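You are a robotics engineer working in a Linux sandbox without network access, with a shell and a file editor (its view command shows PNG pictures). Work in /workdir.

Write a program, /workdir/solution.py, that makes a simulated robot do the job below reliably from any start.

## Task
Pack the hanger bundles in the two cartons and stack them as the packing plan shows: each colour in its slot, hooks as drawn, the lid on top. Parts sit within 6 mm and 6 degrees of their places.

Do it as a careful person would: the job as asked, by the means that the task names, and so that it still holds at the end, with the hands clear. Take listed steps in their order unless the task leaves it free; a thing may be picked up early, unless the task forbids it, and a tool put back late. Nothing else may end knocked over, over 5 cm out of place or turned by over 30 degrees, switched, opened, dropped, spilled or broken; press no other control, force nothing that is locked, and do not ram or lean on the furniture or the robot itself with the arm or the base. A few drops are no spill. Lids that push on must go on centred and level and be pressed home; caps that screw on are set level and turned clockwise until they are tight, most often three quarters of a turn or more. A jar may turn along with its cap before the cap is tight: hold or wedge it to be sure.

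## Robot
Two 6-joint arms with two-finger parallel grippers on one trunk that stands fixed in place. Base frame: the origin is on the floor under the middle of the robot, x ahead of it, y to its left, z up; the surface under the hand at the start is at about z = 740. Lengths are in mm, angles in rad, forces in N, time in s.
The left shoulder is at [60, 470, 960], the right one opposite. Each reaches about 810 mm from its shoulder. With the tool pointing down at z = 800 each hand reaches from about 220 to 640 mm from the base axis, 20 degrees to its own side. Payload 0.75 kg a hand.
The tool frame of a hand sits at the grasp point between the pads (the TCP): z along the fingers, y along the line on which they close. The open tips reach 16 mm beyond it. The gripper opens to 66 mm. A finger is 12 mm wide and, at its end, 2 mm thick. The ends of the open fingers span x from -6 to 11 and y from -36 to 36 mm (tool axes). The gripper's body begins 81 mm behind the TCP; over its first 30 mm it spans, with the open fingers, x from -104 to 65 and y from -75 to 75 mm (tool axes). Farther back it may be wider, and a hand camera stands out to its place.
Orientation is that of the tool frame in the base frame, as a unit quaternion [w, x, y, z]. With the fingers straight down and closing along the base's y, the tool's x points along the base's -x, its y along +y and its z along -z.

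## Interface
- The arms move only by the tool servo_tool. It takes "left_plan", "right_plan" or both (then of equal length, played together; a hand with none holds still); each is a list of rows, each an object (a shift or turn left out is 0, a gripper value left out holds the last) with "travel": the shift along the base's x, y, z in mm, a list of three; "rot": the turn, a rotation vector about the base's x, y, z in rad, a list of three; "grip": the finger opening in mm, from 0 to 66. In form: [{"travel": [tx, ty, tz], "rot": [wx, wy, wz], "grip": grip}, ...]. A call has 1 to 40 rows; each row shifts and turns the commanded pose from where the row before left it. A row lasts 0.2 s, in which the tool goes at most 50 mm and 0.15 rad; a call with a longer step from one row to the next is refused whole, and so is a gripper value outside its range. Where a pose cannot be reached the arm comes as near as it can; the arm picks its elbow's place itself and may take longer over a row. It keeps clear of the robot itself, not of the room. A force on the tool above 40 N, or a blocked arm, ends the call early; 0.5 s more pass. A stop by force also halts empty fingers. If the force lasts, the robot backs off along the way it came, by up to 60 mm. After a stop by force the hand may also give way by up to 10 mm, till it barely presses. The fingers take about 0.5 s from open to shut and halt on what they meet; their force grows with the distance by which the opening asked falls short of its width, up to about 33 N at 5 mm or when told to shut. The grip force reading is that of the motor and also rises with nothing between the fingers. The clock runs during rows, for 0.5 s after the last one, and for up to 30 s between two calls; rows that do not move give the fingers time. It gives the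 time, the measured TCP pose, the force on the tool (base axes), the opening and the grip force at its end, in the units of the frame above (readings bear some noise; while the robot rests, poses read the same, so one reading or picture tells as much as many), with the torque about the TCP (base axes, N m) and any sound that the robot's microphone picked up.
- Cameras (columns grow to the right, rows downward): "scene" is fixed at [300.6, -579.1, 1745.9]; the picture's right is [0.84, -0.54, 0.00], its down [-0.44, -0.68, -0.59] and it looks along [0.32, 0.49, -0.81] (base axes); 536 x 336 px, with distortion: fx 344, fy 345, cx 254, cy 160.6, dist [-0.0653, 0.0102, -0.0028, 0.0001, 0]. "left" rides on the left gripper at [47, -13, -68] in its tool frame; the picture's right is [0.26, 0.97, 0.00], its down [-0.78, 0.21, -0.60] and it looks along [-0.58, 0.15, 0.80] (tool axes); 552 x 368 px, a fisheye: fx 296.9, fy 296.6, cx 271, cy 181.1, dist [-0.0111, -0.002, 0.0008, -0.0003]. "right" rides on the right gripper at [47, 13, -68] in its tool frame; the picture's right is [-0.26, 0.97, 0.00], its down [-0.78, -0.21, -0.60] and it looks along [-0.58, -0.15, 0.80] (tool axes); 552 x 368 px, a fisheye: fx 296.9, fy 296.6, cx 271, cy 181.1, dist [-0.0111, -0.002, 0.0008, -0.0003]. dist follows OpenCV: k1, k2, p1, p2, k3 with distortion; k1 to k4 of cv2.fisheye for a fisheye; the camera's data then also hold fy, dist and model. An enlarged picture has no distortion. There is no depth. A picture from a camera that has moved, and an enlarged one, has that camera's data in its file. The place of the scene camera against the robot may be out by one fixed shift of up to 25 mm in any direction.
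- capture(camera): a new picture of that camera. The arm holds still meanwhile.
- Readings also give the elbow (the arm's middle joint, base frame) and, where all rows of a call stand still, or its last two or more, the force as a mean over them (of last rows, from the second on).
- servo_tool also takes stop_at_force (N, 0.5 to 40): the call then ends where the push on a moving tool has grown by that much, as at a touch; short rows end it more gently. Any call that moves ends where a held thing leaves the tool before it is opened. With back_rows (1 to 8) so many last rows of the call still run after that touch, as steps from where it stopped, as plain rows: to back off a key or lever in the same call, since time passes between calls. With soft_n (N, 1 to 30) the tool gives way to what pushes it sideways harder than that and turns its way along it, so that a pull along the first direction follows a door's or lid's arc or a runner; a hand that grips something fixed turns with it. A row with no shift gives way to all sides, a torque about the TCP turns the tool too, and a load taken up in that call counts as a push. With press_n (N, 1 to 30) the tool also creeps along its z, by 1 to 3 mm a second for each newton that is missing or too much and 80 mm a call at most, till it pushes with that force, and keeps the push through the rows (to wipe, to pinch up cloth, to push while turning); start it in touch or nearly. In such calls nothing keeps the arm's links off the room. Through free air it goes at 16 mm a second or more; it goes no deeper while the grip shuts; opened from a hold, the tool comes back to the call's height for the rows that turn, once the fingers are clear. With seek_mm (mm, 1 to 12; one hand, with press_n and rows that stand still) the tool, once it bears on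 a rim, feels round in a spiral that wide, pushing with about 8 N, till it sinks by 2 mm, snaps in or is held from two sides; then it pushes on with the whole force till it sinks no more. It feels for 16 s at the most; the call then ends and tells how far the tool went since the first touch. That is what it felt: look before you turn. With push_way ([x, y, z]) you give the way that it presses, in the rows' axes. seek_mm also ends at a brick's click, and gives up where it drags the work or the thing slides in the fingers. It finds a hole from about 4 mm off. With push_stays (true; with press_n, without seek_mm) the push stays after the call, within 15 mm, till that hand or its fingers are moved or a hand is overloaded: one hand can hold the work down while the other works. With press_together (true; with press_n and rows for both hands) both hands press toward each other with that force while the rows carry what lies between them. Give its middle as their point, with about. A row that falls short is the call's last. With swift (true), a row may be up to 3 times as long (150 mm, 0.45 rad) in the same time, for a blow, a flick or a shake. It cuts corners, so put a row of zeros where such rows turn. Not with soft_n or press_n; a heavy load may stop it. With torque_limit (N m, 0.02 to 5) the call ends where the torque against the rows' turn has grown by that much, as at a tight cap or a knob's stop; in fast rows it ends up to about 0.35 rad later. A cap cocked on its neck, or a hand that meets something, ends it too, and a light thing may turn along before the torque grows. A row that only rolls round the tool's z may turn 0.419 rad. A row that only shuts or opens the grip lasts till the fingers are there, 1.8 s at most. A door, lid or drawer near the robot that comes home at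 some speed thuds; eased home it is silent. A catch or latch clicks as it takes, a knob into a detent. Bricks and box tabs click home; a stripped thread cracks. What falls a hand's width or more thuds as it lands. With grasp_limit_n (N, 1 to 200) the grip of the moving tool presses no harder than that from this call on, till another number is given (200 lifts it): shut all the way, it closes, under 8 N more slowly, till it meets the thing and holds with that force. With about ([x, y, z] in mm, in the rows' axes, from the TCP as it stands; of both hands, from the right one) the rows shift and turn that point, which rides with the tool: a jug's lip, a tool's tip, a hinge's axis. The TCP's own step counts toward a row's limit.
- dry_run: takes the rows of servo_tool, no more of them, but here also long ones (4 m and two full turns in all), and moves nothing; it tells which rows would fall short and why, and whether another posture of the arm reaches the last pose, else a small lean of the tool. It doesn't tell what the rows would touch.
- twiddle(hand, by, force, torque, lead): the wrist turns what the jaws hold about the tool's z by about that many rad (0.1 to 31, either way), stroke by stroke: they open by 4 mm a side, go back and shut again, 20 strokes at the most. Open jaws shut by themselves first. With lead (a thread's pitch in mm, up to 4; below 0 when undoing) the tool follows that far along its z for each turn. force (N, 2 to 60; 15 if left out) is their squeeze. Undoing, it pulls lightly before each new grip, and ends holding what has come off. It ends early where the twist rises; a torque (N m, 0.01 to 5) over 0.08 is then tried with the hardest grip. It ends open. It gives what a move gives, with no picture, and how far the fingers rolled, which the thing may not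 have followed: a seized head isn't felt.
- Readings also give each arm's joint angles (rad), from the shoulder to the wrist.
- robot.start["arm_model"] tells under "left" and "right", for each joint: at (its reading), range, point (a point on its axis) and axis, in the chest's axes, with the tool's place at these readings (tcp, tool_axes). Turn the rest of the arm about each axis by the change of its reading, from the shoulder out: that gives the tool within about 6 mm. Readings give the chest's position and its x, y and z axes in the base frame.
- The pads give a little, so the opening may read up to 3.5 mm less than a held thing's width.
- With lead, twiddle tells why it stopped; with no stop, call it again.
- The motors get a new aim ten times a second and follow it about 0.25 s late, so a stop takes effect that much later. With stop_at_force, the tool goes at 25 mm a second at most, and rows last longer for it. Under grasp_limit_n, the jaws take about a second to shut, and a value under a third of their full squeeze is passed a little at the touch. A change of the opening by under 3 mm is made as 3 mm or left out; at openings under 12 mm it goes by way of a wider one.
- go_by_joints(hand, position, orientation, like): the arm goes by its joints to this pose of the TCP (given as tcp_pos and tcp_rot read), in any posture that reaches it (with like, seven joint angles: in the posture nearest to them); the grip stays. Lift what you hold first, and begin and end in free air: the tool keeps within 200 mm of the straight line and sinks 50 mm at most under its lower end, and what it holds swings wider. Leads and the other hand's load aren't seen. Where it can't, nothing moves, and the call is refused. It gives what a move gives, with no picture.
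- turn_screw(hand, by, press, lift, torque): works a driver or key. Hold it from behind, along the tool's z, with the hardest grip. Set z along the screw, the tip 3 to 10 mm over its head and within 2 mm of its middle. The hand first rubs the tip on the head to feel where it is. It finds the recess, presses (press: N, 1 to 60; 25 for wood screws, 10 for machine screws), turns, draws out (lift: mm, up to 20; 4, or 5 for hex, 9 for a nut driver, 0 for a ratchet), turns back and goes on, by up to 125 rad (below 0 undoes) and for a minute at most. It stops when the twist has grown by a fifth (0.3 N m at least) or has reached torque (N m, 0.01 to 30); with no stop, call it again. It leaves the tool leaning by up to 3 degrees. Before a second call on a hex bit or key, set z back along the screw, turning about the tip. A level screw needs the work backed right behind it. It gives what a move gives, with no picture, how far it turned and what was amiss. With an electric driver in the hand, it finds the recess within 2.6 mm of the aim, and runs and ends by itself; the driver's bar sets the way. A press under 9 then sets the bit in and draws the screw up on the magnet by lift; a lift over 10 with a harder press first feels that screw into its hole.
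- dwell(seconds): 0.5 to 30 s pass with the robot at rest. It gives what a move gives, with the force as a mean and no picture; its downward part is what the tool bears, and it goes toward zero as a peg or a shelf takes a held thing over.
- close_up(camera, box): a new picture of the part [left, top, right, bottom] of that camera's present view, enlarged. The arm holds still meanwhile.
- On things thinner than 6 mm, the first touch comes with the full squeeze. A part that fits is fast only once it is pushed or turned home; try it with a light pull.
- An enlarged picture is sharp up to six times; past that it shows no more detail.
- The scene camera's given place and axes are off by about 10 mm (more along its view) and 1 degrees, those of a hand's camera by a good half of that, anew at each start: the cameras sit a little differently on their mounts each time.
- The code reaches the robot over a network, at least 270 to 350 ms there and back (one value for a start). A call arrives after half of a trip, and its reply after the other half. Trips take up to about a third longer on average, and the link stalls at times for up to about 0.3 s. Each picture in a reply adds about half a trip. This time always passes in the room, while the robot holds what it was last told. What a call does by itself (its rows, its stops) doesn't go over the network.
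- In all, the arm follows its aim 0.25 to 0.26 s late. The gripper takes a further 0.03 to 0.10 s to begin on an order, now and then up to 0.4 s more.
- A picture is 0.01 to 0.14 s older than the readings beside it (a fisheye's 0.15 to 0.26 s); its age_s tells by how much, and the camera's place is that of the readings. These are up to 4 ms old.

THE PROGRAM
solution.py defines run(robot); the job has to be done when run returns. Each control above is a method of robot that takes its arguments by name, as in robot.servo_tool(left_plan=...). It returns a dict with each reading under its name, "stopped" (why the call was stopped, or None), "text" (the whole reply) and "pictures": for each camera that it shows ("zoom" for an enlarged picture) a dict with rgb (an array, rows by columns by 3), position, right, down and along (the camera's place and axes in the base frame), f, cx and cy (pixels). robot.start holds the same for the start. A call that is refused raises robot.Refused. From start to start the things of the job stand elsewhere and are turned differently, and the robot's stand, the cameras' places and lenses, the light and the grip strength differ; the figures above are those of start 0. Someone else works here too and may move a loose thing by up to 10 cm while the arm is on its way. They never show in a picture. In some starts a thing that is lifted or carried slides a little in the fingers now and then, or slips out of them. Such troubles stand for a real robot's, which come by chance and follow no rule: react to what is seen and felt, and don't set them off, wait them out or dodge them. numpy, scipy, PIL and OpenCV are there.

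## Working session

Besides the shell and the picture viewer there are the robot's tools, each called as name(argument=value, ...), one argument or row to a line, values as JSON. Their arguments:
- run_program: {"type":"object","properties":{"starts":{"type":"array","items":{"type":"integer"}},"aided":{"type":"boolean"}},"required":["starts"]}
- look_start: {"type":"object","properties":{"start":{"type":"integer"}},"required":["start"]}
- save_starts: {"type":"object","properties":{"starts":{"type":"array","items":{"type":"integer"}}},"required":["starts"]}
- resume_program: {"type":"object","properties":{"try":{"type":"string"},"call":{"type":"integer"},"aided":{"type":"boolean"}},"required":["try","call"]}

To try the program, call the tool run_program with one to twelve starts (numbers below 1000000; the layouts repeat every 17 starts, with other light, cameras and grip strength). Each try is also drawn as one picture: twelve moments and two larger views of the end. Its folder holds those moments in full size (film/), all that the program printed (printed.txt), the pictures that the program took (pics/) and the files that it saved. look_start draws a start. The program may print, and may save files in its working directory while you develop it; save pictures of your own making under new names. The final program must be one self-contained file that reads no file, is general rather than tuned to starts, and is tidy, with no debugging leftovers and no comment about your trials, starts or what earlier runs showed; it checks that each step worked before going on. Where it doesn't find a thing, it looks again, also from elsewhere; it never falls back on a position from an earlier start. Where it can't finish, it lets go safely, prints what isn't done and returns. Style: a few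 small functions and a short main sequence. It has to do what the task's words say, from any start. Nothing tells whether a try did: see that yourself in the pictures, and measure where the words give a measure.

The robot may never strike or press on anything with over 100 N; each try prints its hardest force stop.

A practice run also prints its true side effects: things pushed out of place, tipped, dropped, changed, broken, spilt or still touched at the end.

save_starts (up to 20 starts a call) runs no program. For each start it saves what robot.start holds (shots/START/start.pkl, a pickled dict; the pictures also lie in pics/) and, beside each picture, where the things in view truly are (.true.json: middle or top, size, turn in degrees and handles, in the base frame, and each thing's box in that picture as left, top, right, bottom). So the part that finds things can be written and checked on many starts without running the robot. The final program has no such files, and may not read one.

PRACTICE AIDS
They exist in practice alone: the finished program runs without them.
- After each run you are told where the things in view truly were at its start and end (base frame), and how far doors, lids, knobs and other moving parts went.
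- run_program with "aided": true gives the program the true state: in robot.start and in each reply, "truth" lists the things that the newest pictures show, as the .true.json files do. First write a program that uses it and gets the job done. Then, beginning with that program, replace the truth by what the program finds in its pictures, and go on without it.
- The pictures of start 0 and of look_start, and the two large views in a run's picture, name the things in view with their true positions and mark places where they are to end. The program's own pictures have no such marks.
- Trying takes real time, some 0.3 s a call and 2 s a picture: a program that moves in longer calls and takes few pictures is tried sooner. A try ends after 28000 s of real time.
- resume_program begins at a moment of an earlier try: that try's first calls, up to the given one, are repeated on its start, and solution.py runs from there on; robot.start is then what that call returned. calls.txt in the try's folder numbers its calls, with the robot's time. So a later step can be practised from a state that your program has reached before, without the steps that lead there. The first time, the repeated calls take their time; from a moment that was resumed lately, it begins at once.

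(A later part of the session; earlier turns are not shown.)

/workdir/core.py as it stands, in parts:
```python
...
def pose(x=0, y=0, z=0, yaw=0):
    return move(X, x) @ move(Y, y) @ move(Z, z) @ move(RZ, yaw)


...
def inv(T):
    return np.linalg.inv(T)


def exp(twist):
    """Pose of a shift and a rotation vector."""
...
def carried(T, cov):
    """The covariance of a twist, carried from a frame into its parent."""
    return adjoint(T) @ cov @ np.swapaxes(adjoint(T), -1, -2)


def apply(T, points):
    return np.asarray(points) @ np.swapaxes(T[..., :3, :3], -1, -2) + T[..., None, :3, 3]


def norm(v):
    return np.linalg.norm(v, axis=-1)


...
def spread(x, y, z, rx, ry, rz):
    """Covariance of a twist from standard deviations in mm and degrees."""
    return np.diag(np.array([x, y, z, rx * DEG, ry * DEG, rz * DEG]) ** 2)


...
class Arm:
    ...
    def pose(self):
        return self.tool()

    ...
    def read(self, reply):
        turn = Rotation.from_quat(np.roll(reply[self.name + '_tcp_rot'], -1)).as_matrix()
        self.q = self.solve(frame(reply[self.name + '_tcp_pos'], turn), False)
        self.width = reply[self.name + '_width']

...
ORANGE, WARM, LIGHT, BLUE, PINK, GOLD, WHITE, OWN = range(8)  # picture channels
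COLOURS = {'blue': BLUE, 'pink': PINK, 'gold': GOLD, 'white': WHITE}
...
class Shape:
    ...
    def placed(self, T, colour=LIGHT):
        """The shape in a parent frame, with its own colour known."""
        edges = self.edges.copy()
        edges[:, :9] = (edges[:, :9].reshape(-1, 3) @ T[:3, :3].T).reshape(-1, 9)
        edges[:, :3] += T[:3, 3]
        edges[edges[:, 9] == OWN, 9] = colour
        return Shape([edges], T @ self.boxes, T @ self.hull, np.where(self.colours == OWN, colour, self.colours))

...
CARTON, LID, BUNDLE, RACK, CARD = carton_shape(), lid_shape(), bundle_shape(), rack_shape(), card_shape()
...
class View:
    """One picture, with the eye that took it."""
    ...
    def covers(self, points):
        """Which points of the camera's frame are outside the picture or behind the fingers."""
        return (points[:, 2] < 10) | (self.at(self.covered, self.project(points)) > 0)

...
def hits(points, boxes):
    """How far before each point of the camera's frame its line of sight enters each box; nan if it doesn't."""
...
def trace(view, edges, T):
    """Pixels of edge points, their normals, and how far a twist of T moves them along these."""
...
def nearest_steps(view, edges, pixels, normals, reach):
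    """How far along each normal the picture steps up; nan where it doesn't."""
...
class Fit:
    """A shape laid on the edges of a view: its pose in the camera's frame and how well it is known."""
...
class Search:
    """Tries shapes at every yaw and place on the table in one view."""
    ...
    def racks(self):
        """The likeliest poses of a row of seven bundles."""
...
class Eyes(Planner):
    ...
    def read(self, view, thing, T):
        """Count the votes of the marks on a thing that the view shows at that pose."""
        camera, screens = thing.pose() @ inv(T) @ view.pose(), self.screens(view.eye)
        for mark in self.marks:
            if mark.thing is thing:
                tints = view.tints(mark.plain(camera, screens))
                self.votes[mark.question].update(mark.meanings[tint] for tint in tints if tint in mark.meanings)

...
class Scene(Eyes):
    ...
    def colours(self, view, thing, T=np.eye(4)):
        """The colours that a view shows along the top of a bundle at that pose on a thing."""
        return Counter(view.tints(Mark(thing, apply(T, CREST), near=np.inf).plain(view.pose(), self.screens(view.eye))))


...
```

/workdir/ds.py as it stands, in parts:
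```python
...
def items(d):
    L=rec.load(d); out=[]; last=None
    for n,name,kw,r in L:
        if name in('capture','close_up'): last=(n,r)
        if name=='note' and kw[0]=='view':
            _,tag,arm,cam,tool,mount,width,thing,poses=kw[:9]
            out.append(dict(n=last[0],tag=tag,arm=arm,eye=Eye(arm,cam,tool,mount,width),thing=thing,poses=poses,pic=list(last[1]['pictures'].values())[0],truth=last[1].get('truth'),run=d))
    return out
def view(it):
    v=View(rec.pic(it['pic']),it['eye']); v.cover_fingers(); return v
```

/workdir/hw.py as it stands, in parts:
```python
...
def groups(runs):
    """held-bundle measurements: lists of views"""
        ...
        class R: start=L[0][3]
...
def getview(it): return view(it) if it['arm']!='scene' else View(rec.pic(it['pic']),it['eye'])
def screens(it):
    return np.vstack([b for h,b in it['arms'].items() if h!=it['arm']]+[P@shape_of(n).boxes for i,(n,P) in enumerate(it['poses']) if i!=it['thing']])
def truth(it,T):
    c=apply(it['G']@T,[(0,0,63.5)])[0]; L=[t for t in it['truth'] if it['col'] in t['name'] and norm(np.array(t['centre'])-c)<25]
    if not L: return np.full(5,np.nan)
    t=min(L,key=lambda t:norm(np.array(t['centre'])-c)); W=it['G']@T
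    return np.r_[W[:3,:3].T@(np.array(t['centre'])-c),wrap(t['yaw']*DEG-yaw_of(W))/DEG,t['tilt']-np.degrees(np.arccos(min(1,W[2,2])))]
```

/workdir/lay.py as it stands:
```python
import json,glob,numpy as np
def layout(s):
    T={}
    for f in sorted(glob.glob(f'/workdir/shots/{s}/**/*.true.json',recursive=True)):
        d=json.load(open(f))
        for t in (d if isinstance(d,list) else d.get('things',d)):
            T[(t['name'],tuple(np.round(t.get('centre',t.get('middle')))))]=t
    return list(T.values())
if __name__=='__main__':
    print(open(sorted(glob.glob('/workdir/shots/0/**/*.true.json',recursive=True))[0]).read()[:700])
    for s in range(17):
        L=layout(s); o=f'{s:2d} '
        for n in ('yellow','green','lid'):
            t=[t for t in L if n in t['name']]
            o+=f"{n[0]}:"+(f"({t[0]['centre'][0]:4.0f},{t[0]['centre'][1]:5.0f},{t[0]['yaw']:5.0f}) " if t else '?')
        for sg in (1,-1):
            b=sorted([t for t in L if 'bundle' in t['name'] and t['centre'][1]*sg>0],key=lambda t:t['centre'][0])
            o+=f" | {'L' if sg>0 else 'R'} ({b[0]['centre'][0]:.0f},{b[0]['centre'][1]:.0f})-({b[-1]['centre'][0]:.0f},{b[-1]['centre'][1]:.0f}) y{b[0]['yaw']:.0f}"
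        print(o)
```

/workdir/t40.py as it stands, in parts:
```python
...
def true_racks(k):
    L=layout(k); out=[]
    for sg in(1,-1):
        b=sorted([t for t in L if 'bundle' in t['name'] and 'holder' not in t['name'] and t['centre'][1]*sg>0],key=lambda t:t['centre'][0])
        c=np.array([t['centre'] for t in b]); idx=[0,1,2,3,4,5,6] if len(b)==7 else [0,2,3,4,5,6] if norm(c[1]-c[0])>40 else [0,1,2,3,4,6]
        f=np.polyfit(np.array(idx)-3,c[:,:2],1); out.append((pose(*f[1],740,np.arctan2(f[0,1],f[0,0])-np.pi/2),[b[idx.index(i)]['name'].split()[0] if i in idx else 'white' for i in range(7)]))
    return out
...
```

```bash
cd /workdir && cat rec.py dbg.py ds.py show.py t35.py t41.py t40.py; cat hb.py; ls runs | tail -20; du -sh runs; df -h . | tail -1
```

```text
"""dev only: record / replay the robot"""
import pickle,copy,glob,numpy as np,cv2,time
def strip(r):
    r=dict(r); r['pictures']={k:{a:b for a,b in v.items() if a!='rgb'} for k,v in r.get('pictures',{}).items()}; r.pop('text',None); return r
class Recorder:
    def __init__(s,robot):
        s.r=robot; s.start=robot.start; s.Refused=robot.Refused; s.f=open('rec.pkl','wb'); s.n=0; s.last=robot.start; s.clock=0; s.put('start',{},robot.start)
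    def put(s,name,kw,r):
        x=strip(r)
        if r.get('stopped') or 'sound' in r.get('text','').lower() or 'heard' in r.get('text','').lower(): x['text']=r.get('text')
        pickle.dump((s.n,name,kw,x),s.f); s.f.flush()
    def note(s,*a): pickle.dump((s.n,'note',a,None),s.f); s.f.flush()
    def __getattr__(s,name):
        def call(**kw):
            s.n+=1
            r=getattr(s.r,name)(**kw); s.put(name,kw,r); s.last=r; s.clock=r.get('clock',s.clock); return r
        return call
def load(d):
    f=open(d+'/rec.pkl','rb'); out=[]
    while True:
        try: out.append(pickle.load(f))
        except EOFError: return out
def fill(d,n,r):
    r=dict(r); r['pictures']={k:dict(v,rgb=cv2.imread(f'{d}/pics/{n:03d}_{k}.png')[...,::-1].copy()) for k,v in r['pictures'].items()}; return r
def load(d,pictures=True):
    f=open(d+'/rec.pkl','rb'); out=[]
    while True:
        try: out.append(pickle.load(f))
        except Exception: break
    files=[p for p in sorted(glob.glob(d+'/pics/*.png'),key=lambda p:int(p.split('/')[-1].split('_')[0])) if '/000_' not in p]
    for n,name,kw,r in out:
        for k,v in (r or {}).get('pictures',{}).items():
            v['file']=f'{d}/pics/000_{k}.png' if name=='start' else files.pop(0)
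            assert v['file'].endswith(k+'.png'),(v['file'],k)
    return out
def pic(v): return dict(v,rgb=cv2.imread(v['file'])[...,::-1].copy())
from core import *
import pickle,time,os,sys
from montage import montage
np.set_printoptions(precision=2,suppress=True,linewidth=190)
def tw(v): return np.r_[v[:3],v[3:]/DEG]
def draw(view,fits,k=1,mask=False):
    im=cv2.resize(view.picture['rgb'][...,::-1],None,fx=k,fy=k,interpolation=cv2.INTER_CUBIC)
    if mask:
        cs,_=cv2.findContours(cv2.resize(view.covered,None,fx=k,fy=k),cv2.RETR_LIST,cv2.CHAIN_APPROX_SIMPLE); cv2.drawContours(im,cs,-1,(255,0,255),1)
    for f in fits:
        if len(f.edges)==0: continue
        u,n,_=trace(view,f.edges,f.pose); d=nearest_steps(view,f.edges,u,n,2)
        for p,e in zip(u,d): cv2.circle(im,tuple(np.round((p+.5)*k-.5).astype(int)),1,(0,255,0) if abs(e)<.9 else (0,0,255),-1)
    return im
def tpose(t): return pose(t['centre'][0],t['centre'][1],t['centre'][2]-t['size'][2]/2,t['yaw']*DEG)
def xyz(T): return np.r_[T[:3,3],Rotation.from_matrix(T[:3,:3]).as_euler('ZYX',degrees=True)]
import rec
def calibrated(d,verbose=False):
    """aided recording -> survey, list of (n, view, truth)"""
    L=rec.load(d)
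    class R: start=L[0][3]
    arms={h:Arm(R,h) for h in ('left','right')}; cam=SceneCamera(R.start['pictures']['scene']); S=Survey(list(arms.values())+[cam]); last=R.start; B={}; out=[]
    for n,name,kw,r in L:
        if name=='servo_tool': last=r
        if name not in ('capture','close_up'): continue
        h=kw['camera']; a=arms.get(h,cam)
        if h in arms: a.read(last)
        v=View(rec.pic(list(r['pictures'].values())[0]),a); v.width=getattr(a,'width',0); v.n=n; v.truth=r['truth']; out.append(v)
        if h in arms:
            if a.width>40 and name=='capture': sight_fingers(S,v); S.solve()
            v.cover_fingers()
        now=[]
        for t in r['truth']:
            if 'carton' in t['name'] and t['tilt']==0 and t['foot_top_z'][0] in (740,884,870):
                k=(t['name'],*t['centre'],t['yaw']); B.setdefault(k,(Place(tpose(t),spread(.4,.4,.2,.02,.02,.3)),LID if 'lid' in t['name'] else CARTON)); now.append(B[k])
        for pl,sh in now:
            Z,cov=S.expect(v,pl); f=Fit(v,sh,Z,cov,[(inv(v.pose())@p2.pose(),s2.boxes) for p2,s2 in now if p2 is not pl])
            if f.share>.6 and f.count>50: S.add(f,pl); S.solve()
    return S,out
def rectify(v,T,us,vs,ax=(0,2),level=0,gain=1):
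    P=np.full((len(vs),len(us),3),float(level)); P[...,ax[0]]=us[None]; P[...,ax[1]]=vs[:,None]
    u=v.project(apply(inv(v.pose())@T,P)).astype(np.float32); im=cv2.remap(v.picture['rgb'][...,::-1],u,None,cv2.INTER_CUBIC); im=np.clip(im*float(gain),0,255).astype(np.uint8)
    for g in range(-200,201,20):
        for arr,vert in ((us,1),(vs,0)):
            i=int(np.argmin(abs(arr-g)))
            if abs(arr[i]-g)<.3:
                sl=(slice(None,None,3),i) if vert else (i,slice(None,None,3)); im[sl]=(0,255,0) if g else (0,0,255)
                cv2.putText(im,str(g),(i+2,10) if vert else (0,i-2),0,.4,(0,255,255))
    return im
"""views of an aided recording, with the believed poses at that time"""
from dbg import *
class Eye:
    def __init__(s,name,cam,tool,mount,width): s.name,s.cam,s._tool,s._mount,s.width,s.q=name,cam,tool,mount,width,np.zeros(6)
    def camera(s,q): return s.cam,None
    def mount(s): return s._mount
    def tool(s): return s._tool
def items(d):
    L=rec.load(d); out=[]; last=None
    for n,name,kw,r in L:
        if name in('capture','close_up'): last=(n,r)
        if name=='note' and kw[0]=='view':
            _,tag,arm,cam,tool,mount,width,thing,poses=kw[:9]
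            out.append(dict(n=last[0],tag=tag,arm=arm,eye=Eye(arm,cam,tool,mount,width),thing=thing,poses=poses,pic=list(last[1]['pictures'].values())[0],truth=last[1].get('truth'),run=d))
    return out
def view(it):
    v=View(rec.pic(it['pic']),it['eye']); v.cover_fingers(); return v
"""show.py run n1 n2 ... : montage of the pictures taken at these call numbers (as in log.txt)"""
import sys,rec; from montage import montage
d=sys.argv[1]; ns=[int(a) for a in sys.argv[2:] if a[0]!='-']; L=rec.load(d); F=[]
if '-r' in sys.argv: ns=range(ns[0],ns[1]+1)
for n,name,kw,r in L:
    if n in ns and name in('capture','close_up'): F.append((n,list(r['pictures'].values())[0]['file']))
montage([f for n,f in F],min(3,len(F)),'v/a.png',1 if len(F)<7 else .85,[n for n,f in F]); print([n for n,f in F])
from hb import *
H=held([f'runs/016_start{s}' for s in(30,31,32,33)])
pts=np.vstack([apply(T,grid(np.linspace(-1,1,2+int(half_sizes(T)[0])),np.linspace(-.9,.9,13),1)) for T in BUNDLE.boxes]+[apply(T,grid(np.linspace(-1,1,2+int(half_sizes(T)[0])),np.linspace(-.9,.9,13),-1)) for T in BUNDLE.boxes])
print(len(pts))
def stripes(v):
    g=np.log(v.channels[...,LIGHT]+.02); d=cv2.Sobel(cv2.GaussianBlur(g,(1,5),0),-1,1,0)/8
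    return d/np.sqrt(cv2.blur(d*d,(15,15))+1e-4)
def compare(a,b):
    va,vb=view(a),view(b); T=inv(va.pose())@a['T']; P=apply(T,pts)
    ok=~va.covers(P)&~(hits(P,T@BUNDLE.boxes)>2).any(0)&(norm(P)<135); A,B=stripes(va),stripes(vb); u=va.project(P[ok]); z=pts[ok,2]
    out=[]
    for m in (z>84,z<=84):
        x,y=va.at(A,u[m]),vb.at(B,u[m]); c=[(x*vb.at(B,u[m]+(s,0))).sum()/np.sqrt((x*x).sum()*(y*y).sum()+1e-9) for s in range(-4,5)]
        out+=[c[4],np.argmax(c)-4,m.sum()]
    return out
R=[]
for a,b in zip(H,H[1:]):
    if b['tag']=='over' and a['st']==b['st']:
        o=compare(a,b); dw=b['eye'].width-a['eye'].width; R.append((min(o[0],o[3]),f"{b['st']} {b['n']} {a['tag']} {b['col']} t{b['tilt']:.0f} hook {o[0]:.2f} {o[1]} sh {o[3]:.2f} {o[4]} n{o[5]} dw {dw:.1f} de {(b['e']-a['e']).round(1)} {b['l'].split('tilt')[-1][:7]} {'STANDS' if 'STANDS' in b['next'] else ''}"))
R.sort(); print('\n'.join(r[1] for r in R[:20])); print(np.round([r[0] for r in R[20:]],2)); print([r[1] for r in R[20:] if 'STANDS' in r[1]])
from hw import *
G=groups([f'runs/017_start{s}' for s in(34,35,37)]); print(len(G),sum(len(g)-1 for g in G)); ims=[]; lab=[]
for col,cnt in(('gold',8),('white',2),('blue',1),('pink',1)):
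    V=[(g,it) for g in G for it in g[1:] if it['col']==col and (it['arm']!='scene' or col=='gold')]
    for k in np.linspace(0,len(V)-1,cnt+2).astype(int)[1:-1]:
        g,it=V[k]; v=getview(it); T=inv(v.pose())@g[0]['poses'][it['thing']][1]
        f=Fit(v,BUNDLE.placed(np.eye(4),COLOURS[col]),T,carried(pose(0,0,115),spread(2.5,1,3.5,2,2,1.5)),inv(v.pose())@screens(it)); im=draw(v,[f],1)
        u=v.project(apply(T,[(0,0,50)]))[0]; x=int(np.clip(u[0]-150,0,im.shape[1]-300)); y=int(np.clip(u[1]-115,0,max(0,im.shape[0]-230))); ims.append(im[y:y+230,x:x+300]); lab.append(f"{it['st']} {it['n']} {f.share:.2f}/{f.count}")
montage(ims,4,'v/a.png',1.55,lab)
from ds import *
from lay import layout
import glob
def true_racks(k):
    L=layout(k); out=[]
    for sg in(1,-1):
        b=sorted([t for t in L if 'bundle' in t['name'] and 'holder' not in t['name'] and t['centre'][1]*sg>0],key=lambda t:t['centre'][0])
        c=np.array([t['centre'] for t in b]); idx=[0,1,2,3,4,5,6] if len(b)==7 else [0,2,3,4,5,6] if norm(c[1]-c[0])>40 else [0,1,2,3,4,6]
        f=np.polyfit(np.array(idx)-3,c[:,:2],1); out.append((pose(*f[1],740,np.arctan2(f[0,1],f[0,0])-np.pi/2),[b[idx.index(i)]['name'].split()[0] if i in idx else 'white' for i in range(7)]))
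    return out
def groups(v,T,slots,cols,scr):
    parts=[BUNDLE.placed(pose(0,s*29,4),COLOURS[c]) for s,c in zip(slots,cols)]
    f=Fit(v,joined([RACK]+parts),inv(v.pose())@T,spread(4,4,3,.3,.3,1.2),scr)
    if len(f.edges)<16: return None
    u,n,_=trace(v,f.edges,f.pose); met=abs(nearest_steps(v,f.edges,u,n,2))<.9; g=np.round(f.edges[:,1]/29)
    return f,[(met[g==s].mean() if (g==s).sum() else np.nan,(g==s).sum()) for s in slots]
if __name__=='__main__':
  out=[]
  for d in sys.argv[1:]:
    k=int(d.split('start')[1])%17; TR=true_racks(k); I=[it for it in items(d) if it['tag']=='survey']; last=I[-1]['poses']; nz=0
    for it in I[:34]:
        v=view(it) if it['arm']!='scene' else View(rec.pic(it['pic']),it['eye'])
        if it['arm']=='scene':
            nz+=1
            if nz>4: continue
        for T,cols in TR:
            B=[P for n,P in it['poses'] if n=='rack' and norm((P-T)[:2,3])<60]
            if not B: continue
            o=inv(B[0])@T; T2=B[0]@pose(0,29*round(o[1,3]/29),0,np.pi*(o[0,0]<0)); scr=np.vstack([np.zeros((0,4,4))]+[inv(v.pose())@P@CARTON.boxes for n,P in it['poses'] if 'carton' in n])
            r=groups(v,T2,range(-3,4),cols,scr)
            if not r or r[0].count<95 or r[0].share<.35: continue
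            dist=norm((v.pose()-T2)[:3,3]); P=v.pose()@r[0].pose; out.append(('true',it['arm']=='scene',dist,r[0].share,min([s for s,n in r[1] if n>=25],default=1),min(n for s,n in r[1]),cols[int(np.argmin([s if n>=25 else 1 for s,n in r[1]]))]))
            for sg in(-1,1):
                c=leader(Counter(v.tints(apply(inv(v.pose())@P@pose(0,sg*4*29,4),CREST))),5)
                if c in COLOURS:
                    q=groups(v,P,range(-3+sg,4+sg),cols[1:]+[c] if sg>0 else [c]+cols[:-1],scr)
                    if q: e=q[1][-1 if sg>0 else 0]; out.append(('false',it['arm']=='scene',dist,q[0].share,e[0],e[1],str(c)))
  pickle.dump(out,open(f'/tmp/t40_{os.getpid()}.pkl','wb'))
from ds import *
import re
def held(runs,tags=('held','over')):
  out=[]
  for d in runs:
    I=items(d); logl=[l for l in open(d+'/log.txt') if re.search(r'(held|over) w ',l)]; alll=open(d+'/log.txt').readlines()
    for it in I:
        if it['tag'] in tags and it['arm']!='scene' and it['thing'] is not None and 'bundle' in it['poses'][it['thing']][0] and it['eye'].width<20:
            name,T=it['poses'][it['thing']]; it['col']=name.split()[0]; it['T']=T; it['off']=inv(it['eye'].tool())@T; it['tilt']=np.degrees(np.arccos(-it['off'][2,2]))
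            l=[l for l in logl if int(l.split()[0])>=it['n'] and it['tag'] in l][0]; m=re.search(r'err \[(.*?)\] yaw (\S+) tilt (\S+) low (\S+)',l)
            it['e']=np.array(m.group(1).split()+[m.group(2)],float) if m else np.full(4,np.nan); it['l']=l; it['st']=int(d.split('start')[1])
            it['next']=([x for x in alll if x[:3].strip().isdigit() and int(x.split()[0])>it['n'] and ('down from' in x or 'STANDS' in x or 'RECOVER' in x)]+[''])[0]
            out.append(it)
  return out
014_start21
014_start22
014_start23
014_start25
014_start26
014_start27
014_start28
014_start29
015_start17
015_start18
015_start19
015_start20
016_start30
016_start31
016_start32
016_start33
017_start34
017_start35
017_start36
017_start37
1.3G	runs
/dev/vda        252G  2.8G   79G   4% /
```

```bash
cd /workdir && cat > t42.py <<'E'
from hw import *
G=groups([f'runs/017_start{s}' for s in(34,35,37)]); R=defaultdict(list)
for g in G:
    for it in g[1:]:
        if it['col'] not in('blue','pink'): continue
        v=getview(it); T=inv(v.pose())@g[0]['poses'][it['thing']][1]
        f=Fit(v,BUNDLE.placed(np.eye(4),COLOURS[it['col']]),T,carried(pose(0,0,115),spread(2.5,1,3.5,2,2,1.5)),inv(v.pose())@screens(it))
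        if f.share<.45: continue
        u,n,mv=trace(v,f.edges,f.pose); d=nearest_steps(v,f.edges,u,n,3); sc=norm(mv[:,:3])
        for e,dd,s in zip(f.edges,d,sc):
            x,y,z=e[:3]; part='ring' if z>86 else 'neck' if z>72 and abs(x)<5 else 'bar' if z<10 and abs(x)<112 else 'end' if abs(x)>112 else 'sh'
            if e[11]>2: part='round%d'%e[11]; side=0
            else: side=np.sign(e[8]) if part in('bar','sh') else np.sign(e[6]*x+e[8]*(z-105.5)) if part=='ring' else np.sign(e[6]*x+e[8]*(z-15)) if part=='end' else 0
            R[it['arm']=='scene',part,side].append((dd,dd/s,s))
for k in sorted(R):
    a=np.array(R[k]); print(k,len(a),'nan %.2f'%np.isnan(a[:,0]).mean(),'met %.2f'%(abs(a[:,0])<.9).mean(),'px',np.nanpercentile(a[:,0],[25,50,75]),'mm',np.nanpercentile(a[:,1],[25,50,75]),'px/mm %.2f'%a[:,2].mean())
E
export OMP_NUM_THREADS=1; python3 t42.py
```

```text
(False, 'bar', np.float64(-1.0)) 1194 nan 0.03 met 0.66 px [-0.41 -0.03  0.69] mm [-0.45 -0.03  0.75] px/mm 0.93
(False, 'bar', np.float64(1.0)) 1200 nan 0.02 met 0.81 px [-0.38 -0.01  0.41] mm [-0.42 -0.01  0.42] px/mm 0.95
(False, 'end', np.float64(-1.0)) 592 nan 0.02 met 0.66 px [-0.45  0.06  0.67] mm [-0.51  0.07  0.74] px/mm 0.91
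(False, 'end', np.float64(1.0)) 243 nan 0.22 met 0.20 px [-0.85  0.93  2.23] mm [-0.86  1.29  2.93] px/mm 0.83
(False, 'neck', 0) 189 nan 0.05 met 0.51 px [-1.19 -0.22  0.39] mm [-1.1  -0.18  0.36] px/mm 1.05
(False, 'ring', np.float64(-1.0)) 251 nan 0.05 met 0.43 px [-1.49 -0.35  0.55] mm [-1.35 -0.31  0.52] px/mm 1.12
(False, 'ring', np.float64(1.0)) 186 nan 0.08 met 0.55 px [-0.52  0.03  0.66] mm [-0.47  0.02  0.58] px/mm 1.17
(False, 'round11', 0) 123 nan 0.00 met 0.64 px [-1.62 -0.52 -0.06] mm [-1.51 -0.53 -0.06] px/mm 1.08
(False, 'round21', 0) 77 nan 0.29 met 0.40 px [-0.11  0.48  1.07] mm [-0.11  0.42  0.96] px/mm 1.09
(False, 'sh', np.float64(-1.0)) 1239 nan 0.01 met 0.63 px [-1.05 -0.29  0.28] mm [-1.07 -0.3   0.26] px/mm 1.00
(False, 'sh', np.float64(1.0)) 1251 nan 0.03 met 0.59 px [-1.32 -0.37  0.11] mm [-1.26 -0.38  0.1 ] px/mm 1.03
(True, 'bar', np.float64(-1.0)) 434 nan 0.00 met 0.74 px [-0.86 -0.43 -0.12] mm [-0.68 -0.36 -0.1 ] px/mm 1.25
(True, 'bar', np.float64(1.0)) 451 nan 0.01 met 0.82 px [-0.04  0.25  0.55] mm [-0.03  0.21  0.47] px/mm 1.25
(True, 'end', np.float64(-1.0)) 244 nan 0.07 met 0.58 px [-0.14  0.38  0.94] mm [-0.14  0.3   0.83] px/mm 1.22
(True, 'end', np.float64(1.0)) 185 nan 0.09 met 0.66 px [-0.58 -0.17  0.24] mm [-0.49 -0.13  0.2 ] px/mm 1.22
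(True, 'neck', 0) 38 nan 0.00 met 0.58 px [-1.44 -0.38  0.18] mm [-1.07 -0.31  0.13] px/mm 1.35
(True, 'ring', np.float64(-1.0)) 93 nan 0.06 met 0.54 px [-0.88 -0.04  0.42] mm [-0.64 -0.03  0.31] px/mm 1.39
(True, 'ring', np.float64(1.0)) 93 nan 0.04 met 0.56 px [-1.08 -0.53  0.07] mm [-0.93 -0.37  0.05] px/mm 1.39
(True, 'round11', 0) 119 nan 0.13 met 0.63 px [-0.47 -0.15  0.19] mm [-0.41 -0.11  0.14] px/mm 1.21
(True, 'round21', 0) 24 nan 0.38 met 0.25 px [-0.23  0.51  1.76] mm [-0.15  0.34  1.17] px/mm 1.44
(True, 'sh', np.float64(-1.0)) 306 nan 0.01 met 0.56 px [-0.41  0.29  0.93] mm [-0.33  0.23  0.67] px/mm 1.31
(True, 'sh', np.float64(1.0)) 307 nan 0.00 met 0.74 px [-0.46 -0.12  0.2 ] mm [-0.38 -0.09  0.16] px/mm 1.31
```

```bash
cd /workdir && cat > t43.py <<'E'
from hw import *
import core
G=groups([f'runs/017_start{s}' for s in(34,35,37)]); rng=np.random.default_rng(1)
class FitB(Fit):
    def shows(self, points, colours):
        points = apply(self.pose, points)
        seen = ~self.view.covers(points)
        before = hits(points[seen], np.vstack([self.pose @ self.shape.boxes, self.screens]))
        alike = np.r_[self.shape.colours, [GOLD] * len(self.screens)][:, None] == colours[seen]
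        seen[seen] = ~((before > 2) | alike & (before < np.inf)).any(0)
        return seen
class ViewC(View):
    pass
def variants(v):
    yield 'base',v,Fit
    yield 'noback',v,FitB
    import copy
    r,g,b=np.moveaxis(v.rgb,2,0)
    for name,ch in (('g-b',(g-b)),('g-.5r-.5b',2*(g-.5*r-.5*b)),('g-1.3b',g-1.3*b)):
        w=copy.copy(v); w.channels=v.channels.copy(); w.channels[...,GOLD]=ch; yield name,w,Fit
R=defaultdict(list); feet=BUNDLE.feet
for g in G:
    if g[0]['col']!='gold': continue
    P=g[0]['poses'][g[0]['thing']][1]; e=truth(g[1],P)
    if not(norm(e[:3])<2.5 and abs(e[4])<1): continue
    for it in g[1:]:
        v=getview(it); T=inv(v.pose())@P; cov=carried(pose(0,0,115),spread(2.5,1,3.5,2.5,2.5,1.5))
        for k in range(3):
            guess=T@exp(rng.multivariate_normal(np.zeros(6),cov*.7))
            for name,w,F in variants(v):
                f=F(w,BUNDLE.placed(np.eye(4),GOLD),guess,cov,inv(v.pose())@screens(it))
                if f.count<25: R[it['arm']=='scene',name].append((0,99,0)); continue
                px=trace(v,f.edges,T); d=np.sqrt(np.mean((((trace(v,f.edges,f.pose)[0]-px[0])*px[1]).sum(1))**2))
                R[it['arm']=='scene',name].append((f.share,d,f.count))
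for k in sorted(R):
    a=np.array(R[k]); good=a[:,1]<2.5; print(k,len(a),'good',good.sum(),'share',np.percentile(a[good,0],[10,50,90]),'cnt',np.median(a[good,2]),'bad',np.sort(a[~good&(a[:,1]<99),0])[-6:],(a[:,1]==99).sum())
E
export OMP_NUM_THREADS=1; python3 t43.py
```

```text
(False, 'base') 45 good 40 share [0.38 0.5  0.59] cnt 97.5 bad [0.36 0.38 0.38 0.41 0.51] 0
(False, 'g-.5r-.5b') 45 good 44 share [0.39 0.48 0.56] cnt 92.5 bad [0.39] 0
(False, 'g-1.3b') 45 good 42 share [0.39 0.5  0.61] cnt 95.5 bad [0.42 0.47 0.49] 0
(False, 'g-b') 45 good 44 share [0.41 0.49 0.54] cnt 93.0 bad [0.45] 0
(False, 'noback') 45 good 29 share [0.58 0.68 0.79] cnt 87.0 bad [0.83] 15
(True, 'base') 27 good 15 share [0.55 0.67 0.83] cnt 61.0 bad [0.64 0.66 0.71 0.74 0.79 0.83] 0
(True, 'g-.5r-.5b') 27 good 19 share [0.49 0.6  0.73] cnt 52.0 bad [0.4  0.41 0.42 0.5  0.51 0.56] 1
(True, 'g-1.3b') 27 good 20 share [0.45 0.59 0.73] cnt 54.5 bad [0.45 0.48 0.51 0.6  0.61 0.61] 0
(True, 'g-b') 27 good 18 share [0.44 0.57 0.79] cnt 59.0 bad [0.47 0.49 0.5  0.51 0.53 0.58] 1
(True, 'noback') 27 good 3 share [0.53 0.59 0.61] cnt 55.0 bad [0.6  0.6  0.65] 21
```

```bash
cd /workdir && python3 - <<'E'
import re
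s=open('t43.py').read()
s=s.replace("    yield 'noback',v,FitB\n","")
s=s.replace("(('g-b',(g-b)),('g-.5r-.5b',2*(g-.5*r-.5*b)),('g-1.3b',g-1.3*b))","(('g-.5r-.5b',2*(g-.5*r-.5*b)),('-pink',(2*g-r-b)/(r+g+.1)),('g-.3r-.7b',1.5*(g-.3*r-.7*b)),('n.3',(g-.3*r-.7*b)/(g+.1)),('n.4',(g-.4*r-.6*b)/(g+.2)),('g-.6r-.4b',2*(g-.6*r-.4*b)))")
s=s.replace("for k in range(3):","for k in range(5):").replace("good=a[:,1]<2.5","good=a[:,1]<(3 if k[0] else 2.2)").replace("'cnt',","'d',np.percentile(a[:,1],[50,80]),'cnt',")
open('t43.py','w').write(s)
E
export OMP_NUM_THREADS=1; python3 t43.py
```

```text
(False, '-pink') 75 good 54 share [0.32 0.41 0.47] d [1.35 2.29] cnt 80.0 bad [0.49 0.5  0.51 0.52 0.54 0.55] 0
(False, 'base') 75 good 61 share [0.41 0.5  0.62] d [1.52 2.16] cnt 95.0 bad [0.45 0.46 0.46 0.46 0.51 0.52] 0
(False, 'g-.3r-.7b') 75 good 71 share [0.43 0.5  0.53] d [1.36 1.85] cnt 96.0 bad [0.33 0.4  0.42 0.46] 0
(False, 'g-.5r-.5b') 75 good 72 share [0.4  0.5  0.56] d [1.25 1.86] cnt 92.0 bad [0.39 0.43 0.5 ] 0
(False, 'g-.6r-.4b') 75 good 73 share [0.31 0.39 0.53] d [1.25 1.72] cnt 74.0 bad [0.33 0.35] 0
(False, 'n.3') 75 good 58 share [0.41 0.46 0.6 ] d [1.54 2.4 ] cnt 87.5 bad [0.51 0.52 0.53 0.53 0.53 0.55] 0
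(False, 'n.4') 75 good 55 share [0.35 0.44 0.54] d [1.39 2.37] cnt 85.0 bad [0.43 0.44 0.44 0.45 0.46 0.5 ] 0
(True, '-pink') 45 good 34 share [0.46 0.6  0.71] d [1.46 3.6 ] cnt 59.5 bad [0.59 0.62 0.63 0.64 0.64 0.65] 0
(True, 'base') 45 good 30 share [0.54 0.71 0.79] d [2.34 6.99] cnt 63.5 bad [0.67 0.81 0.82 0.84 0.85 0.9 ] 0
(True, 'g-.3r-.7b') 45 good 33 share [0.47 0.53 0.82] d [1.47 4.13] cnt 64.0 bad [0.5  0.51 0.51 0.56 0.57 0.63] 0
(True, 'g-.5r-.5b') 45 good 36 share [0.45 0.56 0.73] d [1.16 2.81] cnt 56.5 bad [0.41 0.42 0.49 0.54 0.56 0.64] 0
(True, 'g-.6r-.4b') 45 good 36 share [0.3  0.57 0.73] d [1.38 2.89] cnt 47.0 bad [0.32 0.35 0.36 0.46 0.53 0.57] 2
(True, 'n.3') 45 good 36 share [0.5  0.7  0.84] d [2.07 2.98] cnt 61.5 bad [0.58 0.63 0.64 0.65 0.65 0.71] 0
(True, 'n.4') 45 good 35 share [0.43 0.56 0.82] d [1.62 3.57] cnt 59.0 bad [0.61 0.61 0.62 0.64 0.65 0.65] 0
```

```bash
cd /workdir && cat > t44.py <<'E'
from t40 import *
import copy
out=defaultdict(list)
for d in [f'runs/017_start{s}' for s in(34,35,37)]+[f'runs/016_start{s}' for s in(30,31)]:
    k=int(d.split('start')[1])%17; TR=true_racks(k); I=[it for it in items(d) if it['tag']=='survey']; nz=0
    for it in I[:30]:
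        v=view(it) if it['arm']!='scene' else View(rec.pic(it['pic']),it['eye'])
        if it['arm']=='scene':
            nz+=1
            if nz>2: continue
        r,g,b=np.moveaxis(v.rgb,2,0); w=copy.copy(v); w.channels=v.channels.copy(); w.channels[...,GOLD]=2*g-r-b
        if it['arm']=='scene':
            for name,u in(('old',v),('new',w)):
                P=list(Search(u).racks()); print(d[-2:],name,[[ (i,(inv(T)@p)[:2,3].round().tolist()) for i,p in enumerate(P) if norm((p-T)[:2,3])<70][:2] for T,c in TR])
        for T,cols in TR:
            B=[P for n,P in it['poses'] if n=='rack' and norm((P-T)[:2,3])<60]
            if not B: continue
            o=inv(B[0])@T; T2=B[0]@pose(0,29*round(o[1,3]/29),0,np.pi*(o[0,0]<0)); scr=np.vstack([np.zeros((0,4,4))]+[inv(v.pose())@P@CARTON.boxes for n,P in it['poses'] if 'carton' in n])
            rs=[groups(u,T2,range(-3,4),cols,scr) for u in(v,w)]
            if not all(rs) or rs[0][0].count<95 or rs[0][0].share<.3: continue
            out[it['arm']=='scene'].append([x for r in rs for x in(r[0].share,np.nanmean([s for (s,n),c in zip(r[1],cols) if c=='gold']))])
for k in out: print(k,len(out[k]),np.nanmedian(out[k],0))
E
export OMP_NUM_THREADS=1; python3 t44.py 2>&1 | grep -v Warn
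```

```text
  out[it['arm']=='scene'].append([x for r in rs for x in(r[0].share,np.nanmean([s for (s,n),c in zip(r[1],cols) if c=='gold']))])
34 old [[(1, [1.0, -24.0]), (3, [2.0, -54.0])], [(0, [-7.0, -21.0]), (2, [-5.0, -51.0])]]
34 new [[(0, [1.0, -24.0]), (2, [2.0, -54.0])], [(1, [-7.0, -21.0]), (4, [-10.0, 10.0])]]
34 old [[(0, [-4.0, -20.0]), (1, [1.0, -49.0])], [(2, [-12.0, -15.0]), (4, [-10.0, 10.0])]]
34 new [[(0, [-4.0, -20.0]), (1, [1.0, -49.0])], [(3, [-12.0, -15.0]), (7, [-10.0, 15.0])]]
35 old [[(0, [-3.0, 37.0]), (1, [-5.0, 7.0])], []]
35 new [[(2, [-8.0, 37.0]), (3, [-48.0, 38.0])], []]
35 old [[(0, [3.0, 23.0]), (1, [10.0, -2.0])], []]
35 new [[(0, [6.0, -2.0]), (1, [3.0, 23.0])], []]
37 old [[(1, [-30.0, 33.0]), (3, [-30.0, 8.0])], [(0, [-48.0, 5.0]), (5, [-46.0, -25.0])]]
37 new [[(2, [-30.0, 33.0]), (5, [-30.0, 8.0])], [(0, [-48.0, 5.0]), (4, [-46.0, -25.0])]]
37 old [[(0, [-19.0, -0.0]), (1, [-19.0, 30.0])], [(5, [-28.0, 9.0]), (7, [-67.0, 12.0])]]
37 new [[(0, [-19.0, -0.0]), (1, [-19.0, 30.0])], [(5, [-28.0, 9.0])]]
30 old [[], [(0, [-17.0, -2.0]), (1, [-20.0, -32.0])]]
30 new [[], [(0, [-17.0, -2.0]), (1, [-15.0, -33.0])]]
30 old [[(0, [3.0, 4.0]), (2, [2.0, 34.0])], [(1, [-2.0, 1.0]), (5, [-5.0, -29.0])]]
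30 new [[(0, [3.0, 4.0]), (2, [-1.0, -21.0])], [(1, [-2.0, 1.0]), (5, [-0.0, -29.0])]]
31 old [[], [(0, [14.0, -8.0]), (1, [11.0, -33.0])]]
31 new [[], [(0, [13.0, -3.0]), (1, [11.0, -33.0])]]
31 old [[(3, [10.0, -7.0]), (5, [6.0, 23.0])], [(0, [4.0, -14.0]), (1, [7.0, 17.0])]]
31 new [[(3, [10.0, -7.0]), (5, [6.0, 23.0])], [(0, [9.0, -13.0]), (1, [11.0, -38.0])]]
True 4 [0.65 0.47 0.73 0.69]
False 134 [0.55 0.47 0.57 0.53]
```

```bash
cd /workdir && grep -n -E "15\.[0-9] |w 14\.[89]" runs/01[67]*/log.txt | grep -E "w 1[45]|SLID" | cut -c1-230 | head -12; grep -n -E "BAD|SURVEY|!!|TROUBLE|DONE" runs/017_start37/log.txt | cut -c1-220
```

```text
runs/017_start34/log.txt:237:587 1042   !! SLID 13.9 15.0 err [0.8 0.5 -5.0] yaw -0.5 tilt 1/0.4 low 800/807
runs/017_start34/log.txt:241:591 1046   !! SLID 13.9 15.0 err [1.5 1.4 -5.8] yaw 1.0 tilt 2/0.4 low 801/811
runs/017_start34/log.txt:244:593 1046   over w 15.0 err [1.4 0.5 -6.4] yaw -0.5 tilt 2/0.6 low 801/811
runs/017_start34/log.txt:245:595 1055   !! SLID 13.9 15.0 err [1.5 -0.1 -6.5] yaw -1.1 tilt 2/0.6 low 804/814
runs/017_start34/log.txt:248:597 1055   over w 15.0 err [1.8 -0.5 -6.9] yaw -0.8 tilt 2/1.1 low 804/814
runs/017_start34/log.txt:249:599 1064   !! SLID 13.9 15.0 err [1.2 -0.1 -6.3] yaw -0.2 tilt 1/0.2 low 879/889
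runs/017_start34/log.txt:252:601 1064   over w 15.0 err [2.1 -0.6 -6.7] yaw 0.7 tilt 1/0.8 low 879/888
runs/017_start37/log.txt:112:179  414   !! SLID 13.9 15.0 err [-1.1 0.5 -5.5] yaw 0.2 tilt 3/0.7 low 871/883
runs/017_start37/log.txt:119:193  438   over w 15.0 err [-0.5 -1.4 -2.5] yaw -0.7 tilt 2/0.3 low 906/911
runs/017_start37/log.txt:123:200  457   over w 15.0 err [-1.0 -0.7 -1.8] yaw -0.1 tilt 2/0.2 low 883/888
runs/017_start37/log.txt:124:204  463   !! STANDS19 from [0.4 0.9 0.6] to [-2.8 -4.1 39.4 -0.9 -0.1 0.2] w 15.0 f [-0.5, -8.7, 17.0] err [-0.3 0.3 -1.9] yaw -0.2 tilt 1/0.9 low 790/793
runs/017_start37/log.txt:125:205  465   !! SLID 0 15.0 err [-0.2 0.4 -2.1] yaw 0.1 tilt 1/1.1 low 878/880
42: 53  137 !!! lose rack
43: 53  137 !!! lose rack
84:118  309 BAD pink bundle err [-3.3 0.3 0.6] yaw 2.0 tilt 0/0.0 low 744/744
85:118  309 BAD white bundle err [-1.9 0.2 0.6] yaw 2.0 tilt 0/0.0 low 744/744
86:118  309 BAD blue bundle err [-0.4 0.0 0.6] yaw 2.0 tilt 0/0.0 low 744/744
87:118  309 BAD gold bundle err [-0.1 0.0 0.5] yaw 2.0 tilt 0/0.0 low 744/744
88:118  309 BAD gold bundle err [1.6 -0.1 0.5] yaw 2.0 tilt 0/0.0 low 744/744
89:118  309 BAD blue bundle err [3.6 -0.3 0.5] yaw 2.0 tilt 0/0.0 low 744/744
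90:118  309 SURVEY views [24, 25] worst 3.6 bad 6 plan True hooks {0: 24} cpu 53
112:179  414   !! SLID 13.9 15.0 err [-1.1 0.5 -5.5] yaw 0.2 tilt 3/0.7 low 871/883
115:191  438   test |r -low 0.15/42!! v[8.2] |s -low 0.33/55!!! +gol 0.59/79 v[1.6] |l -low 0.18/97!!!! -gol 0.29/50 v[1.6] |l -low 0.21/95!!!!! -gol 0.32/61 v[1.6] |l -low 0.23/28!!!!!! +gol 0.41/76 v[1.0]
117:193  438   over |r -low 0.15/61! v[2.1] |s -low 0.29/79!! v[2.1]
120:193  438 !!! RECOVER the lower carton is not seen where it should be width 15.0 err [-0.5 -1.4 -2.5] yaw -0.7 tilt 2/0.3 low 906/911
121:200  457   test |r -low 0.17/53!!! v[8.2] |s +gol 0.56/102 v[1.6] |l +gol 0.58/95 v[1.0]
124:204  463   !! STANDS19 from [0.4 0.9 0.6] to [-2.8 -4.1 39.4 -0.9 -0.1 0.2] w 15.0 f [-0.5, -8.7, 17.0] err [-0.3 0.3 -1.9] yaw -0.2 tilt 1/0.9 low 790/793
125:205  465   !! SLID 0 15.0 err [-0.2 0.4 -2.1] yaw 0.1 tilt 1/1.1 low 878/880
126:207  465   over |r -low 0.18/59!!!! v[8.2] |s +gol 0.59/107 v[1.6]
131:217  480 !!! lose lower carton
143:227  503 !!! RECOVER the gold bundle is not in the hand width 0.0 err [-61.9 40.5 -8.3] yaw -6.2 tilt 45/0.3 low 744/744
144:233  508 !!! believed [ 349.3 -317.9  744.    93.2    0.    -0.3] lies [([382.0, 6.0, 849.0], 93.0, 18, [749.0, 949.0]), ([312.0, -383.0, 799.0], 87.0, 45, [744.0, 854.0])]
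145:233  508 TROUBLE Traceback (most recent call last):
161:    try: do_job(s,LoggedPacker(s)); s.say('DONE'); print('done')
```

```bash
cd /workdir && sed -n 104,144p runs/017_start37/log.txt | cut -c1-200; python3 show.py runs/017_start37 207 225 -r
```

```text
159  386   test |r v[8.1] |s +gol 0.55/74 v[1.6] |l +gol 0.40/66 v[1.3] |l +gol 0.44/84 v[0.9]
159  386       gold  moved [1.9 5.9 -0.1 3.1 -1.0 1.3] err [0.1 -0.4 -0.3] yaw -0.9 tilt 2/3.4 low 908/910
160  386   over |r +low 0.98/82 v[1.2]
160  386       lower moved [-0.2 -0.8 -0.1 -0.0 -0.1 -0.0] err [0.5 0.5 0.1] yaw 0.5 tilt 0/0.0 low 740/740
160  386   over w 13.7 err [1.1 2.3 0.2] yaw 0.2 tilt 2/0.7 low 908/910
170  399   down19 from [0.2 1.1 0.7] to [-1.7 -1.3 0.4 -0.2 -0.1 0.1] w 13.7 f [2.6, -0.5, 4.2] err [10.8 4.6 3.1] yaw 1.5 tilt 11/0.3 low 771/791
173  402   after err [3.0 0.7 32.6] yaw 2.5 tilt 18/0.0 low 749/753 {'gold': 6, 'yellow': 1}
173  402 gold bundle: right tilt 20 roll 0 at [-2.  0.] from [ 351. -320.] -> GOAL [361.   1. 791.  90.] aside 0
179  414   !! SLID 13.9 15.0 err [-1.1 0.5 -5.5] yaw 0.2 tilt 3/0.7 low 871/883
181  414   held |r -low 0.20/43! v[8.1] |s +gol 0.60/109 v[1.6]
181  414       gold  moved [-2.4 2.7 -3.3 1.3 1.7 0.5] err [-0.6 -1.0 -1.2] yaw -0.3 tilt 3/2.8 low 872/878
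191  438   test |r -low 0.15/42!! v[8.2] |s -low 0.33/55!!! +gol 0.59/79 v[1.6] |l -low 0.18/97!!!! -gol 0.29/50 v[1.6] |l -low 0.21/95!!!!! -gol 0.32/61 v[1.6] |l -low 0.23/28!!!!!! +gol 0.41/76 v[1.
191  438       gold  moved [6.1 0.1 0.5 0.4 -1.6 1.6] err [-2.4 -2.1 -1.6] yaw -2.4 tilt 2/1.5 low 906/909
193  438   over |r -low 0.15/61! v[2.1] |s -low 0.29/79!! v[2.1]
193  438       lower moved [-0.0 0.0 0.1 -0.0 -0.0 0.0] err [12.7 0.1 0.0] yaw 1.5 tilt 0/0.0 low 740/740
193  438   over w 15.0 err [-0.5 -1.4 -2.5] yaw -0.7 tilt 2/0.3 low 906/911
193  438 !!! RECOVER the lower carton is not seen where it should be width 15.0 err [-0.5 -1.4 -2.5] yaw -0.7 tilt 2/0.3 low 906/911
200  457   test |r -low 0.17/53!!! v[8.2] |s +gol 0.56/102 v[1.6] |l +gol 0.58/95 v[1.0]
200  457       gold  moved [-2.2 -1.1 -1.9 -0.8 0.9 -0.5] err [-0.3 -0.4 0.5] yaw 0.2 tilt 2/1.2 low 883/884
200  457   over w 15.0 err [-1.0 -0.7 -1.8] yaw -0.1 tilt 2/0.2 low 883/888
204  463   !! STANDS19 from [0.4 0.9 0.6] to [-2.8 -4.1 39.4 -0.9 -0.1 0.2] w 15.0 f [-0.5, -8.7, 17.0] err [-0.3 0.3 -1.9] yaw -0.2 tilt 1/0.9 low 790/793
205  465   !! SLID 0 15.0 err [-0.2 0.4 -2.1] yaw 0.1 tilt 1/1.1 low 878/880
207  465   over |r -low 0.18/59!!!! v[8.2] |s +gol 0.59/107 v[1.6]
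207  465       gold  moved [0.3 2.1 -2.1 0.5 -0.2 0.1] err [-0.3 -0.6 1.0] yaw 0.0 tilt 1/1.5 low 878/878
207  465   over w 15.0 err [-0.3 -0.6 1.0] yaw 0.0 tilt 1/1.5 low 878/878
213  475   down19 from [0.7 0.8 0.2] to [-0.4 -0.1 0.6 -0.3 -0.0 0.3] w 15.0 f [-1.4, -0.6, 3.7] err [0.3 -0.2 -0.1] yaw 0.7 tilt 0/0.3 low 754/755
216  478   after err [-23.5 -7.7 62.5] yaw 2.0 tilt 6/0.0 low 803/744 {'gold': 3, 'white': 2}
217  480 !!! lose lower carton
219  483     |s
219  483     try lower carton [315.  15. 740.  90.]  -low 0.71/147
219  483     try lower carton [315. -25. 740.  90.]  -low 0.71/148
219  483     try lower carton [315.  45. 740.  90.]  -low 0.71/146
220  483     |s
220  483     try lower carton [315.  15. 740.  90.]  -low 0.72/148
220  483     try lower carton [ 395. -105.  740.  165.]  -low 0.23/77
222  490     |l
222  490     try lower carton [310.8  14.1 740.1  91.6]  +low 0.88/310
222  490 gold bundle: right tilt 20 roll 0 at [-2.  0.] from [ 351. -319.] -> GOAL [360.  15. 791.  92.] aside 0
227  503   held w 0.0 err [-61.9 40.5 -8.3] yaw -6.2 tilt 45/0.3 low 744/744
227  503 !!! RECOVER the gold bundle is not in the hand width 0.0 err [-61.9 40.5 -8.3] yaw -6.2 tilt 45/0.3 low 744/744
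233  508 !!! believed [ 349.3 -317.9  744.    93.2    0.    -0.3] lies [([382.0, 6.0, 849.0], 93.0, 18, [749.0, 949.0]), ([312.0, -383.0, 799.0], 87.0, 45, [744.0, 854.0])]
[207, 216, 219, 220, 222]
```

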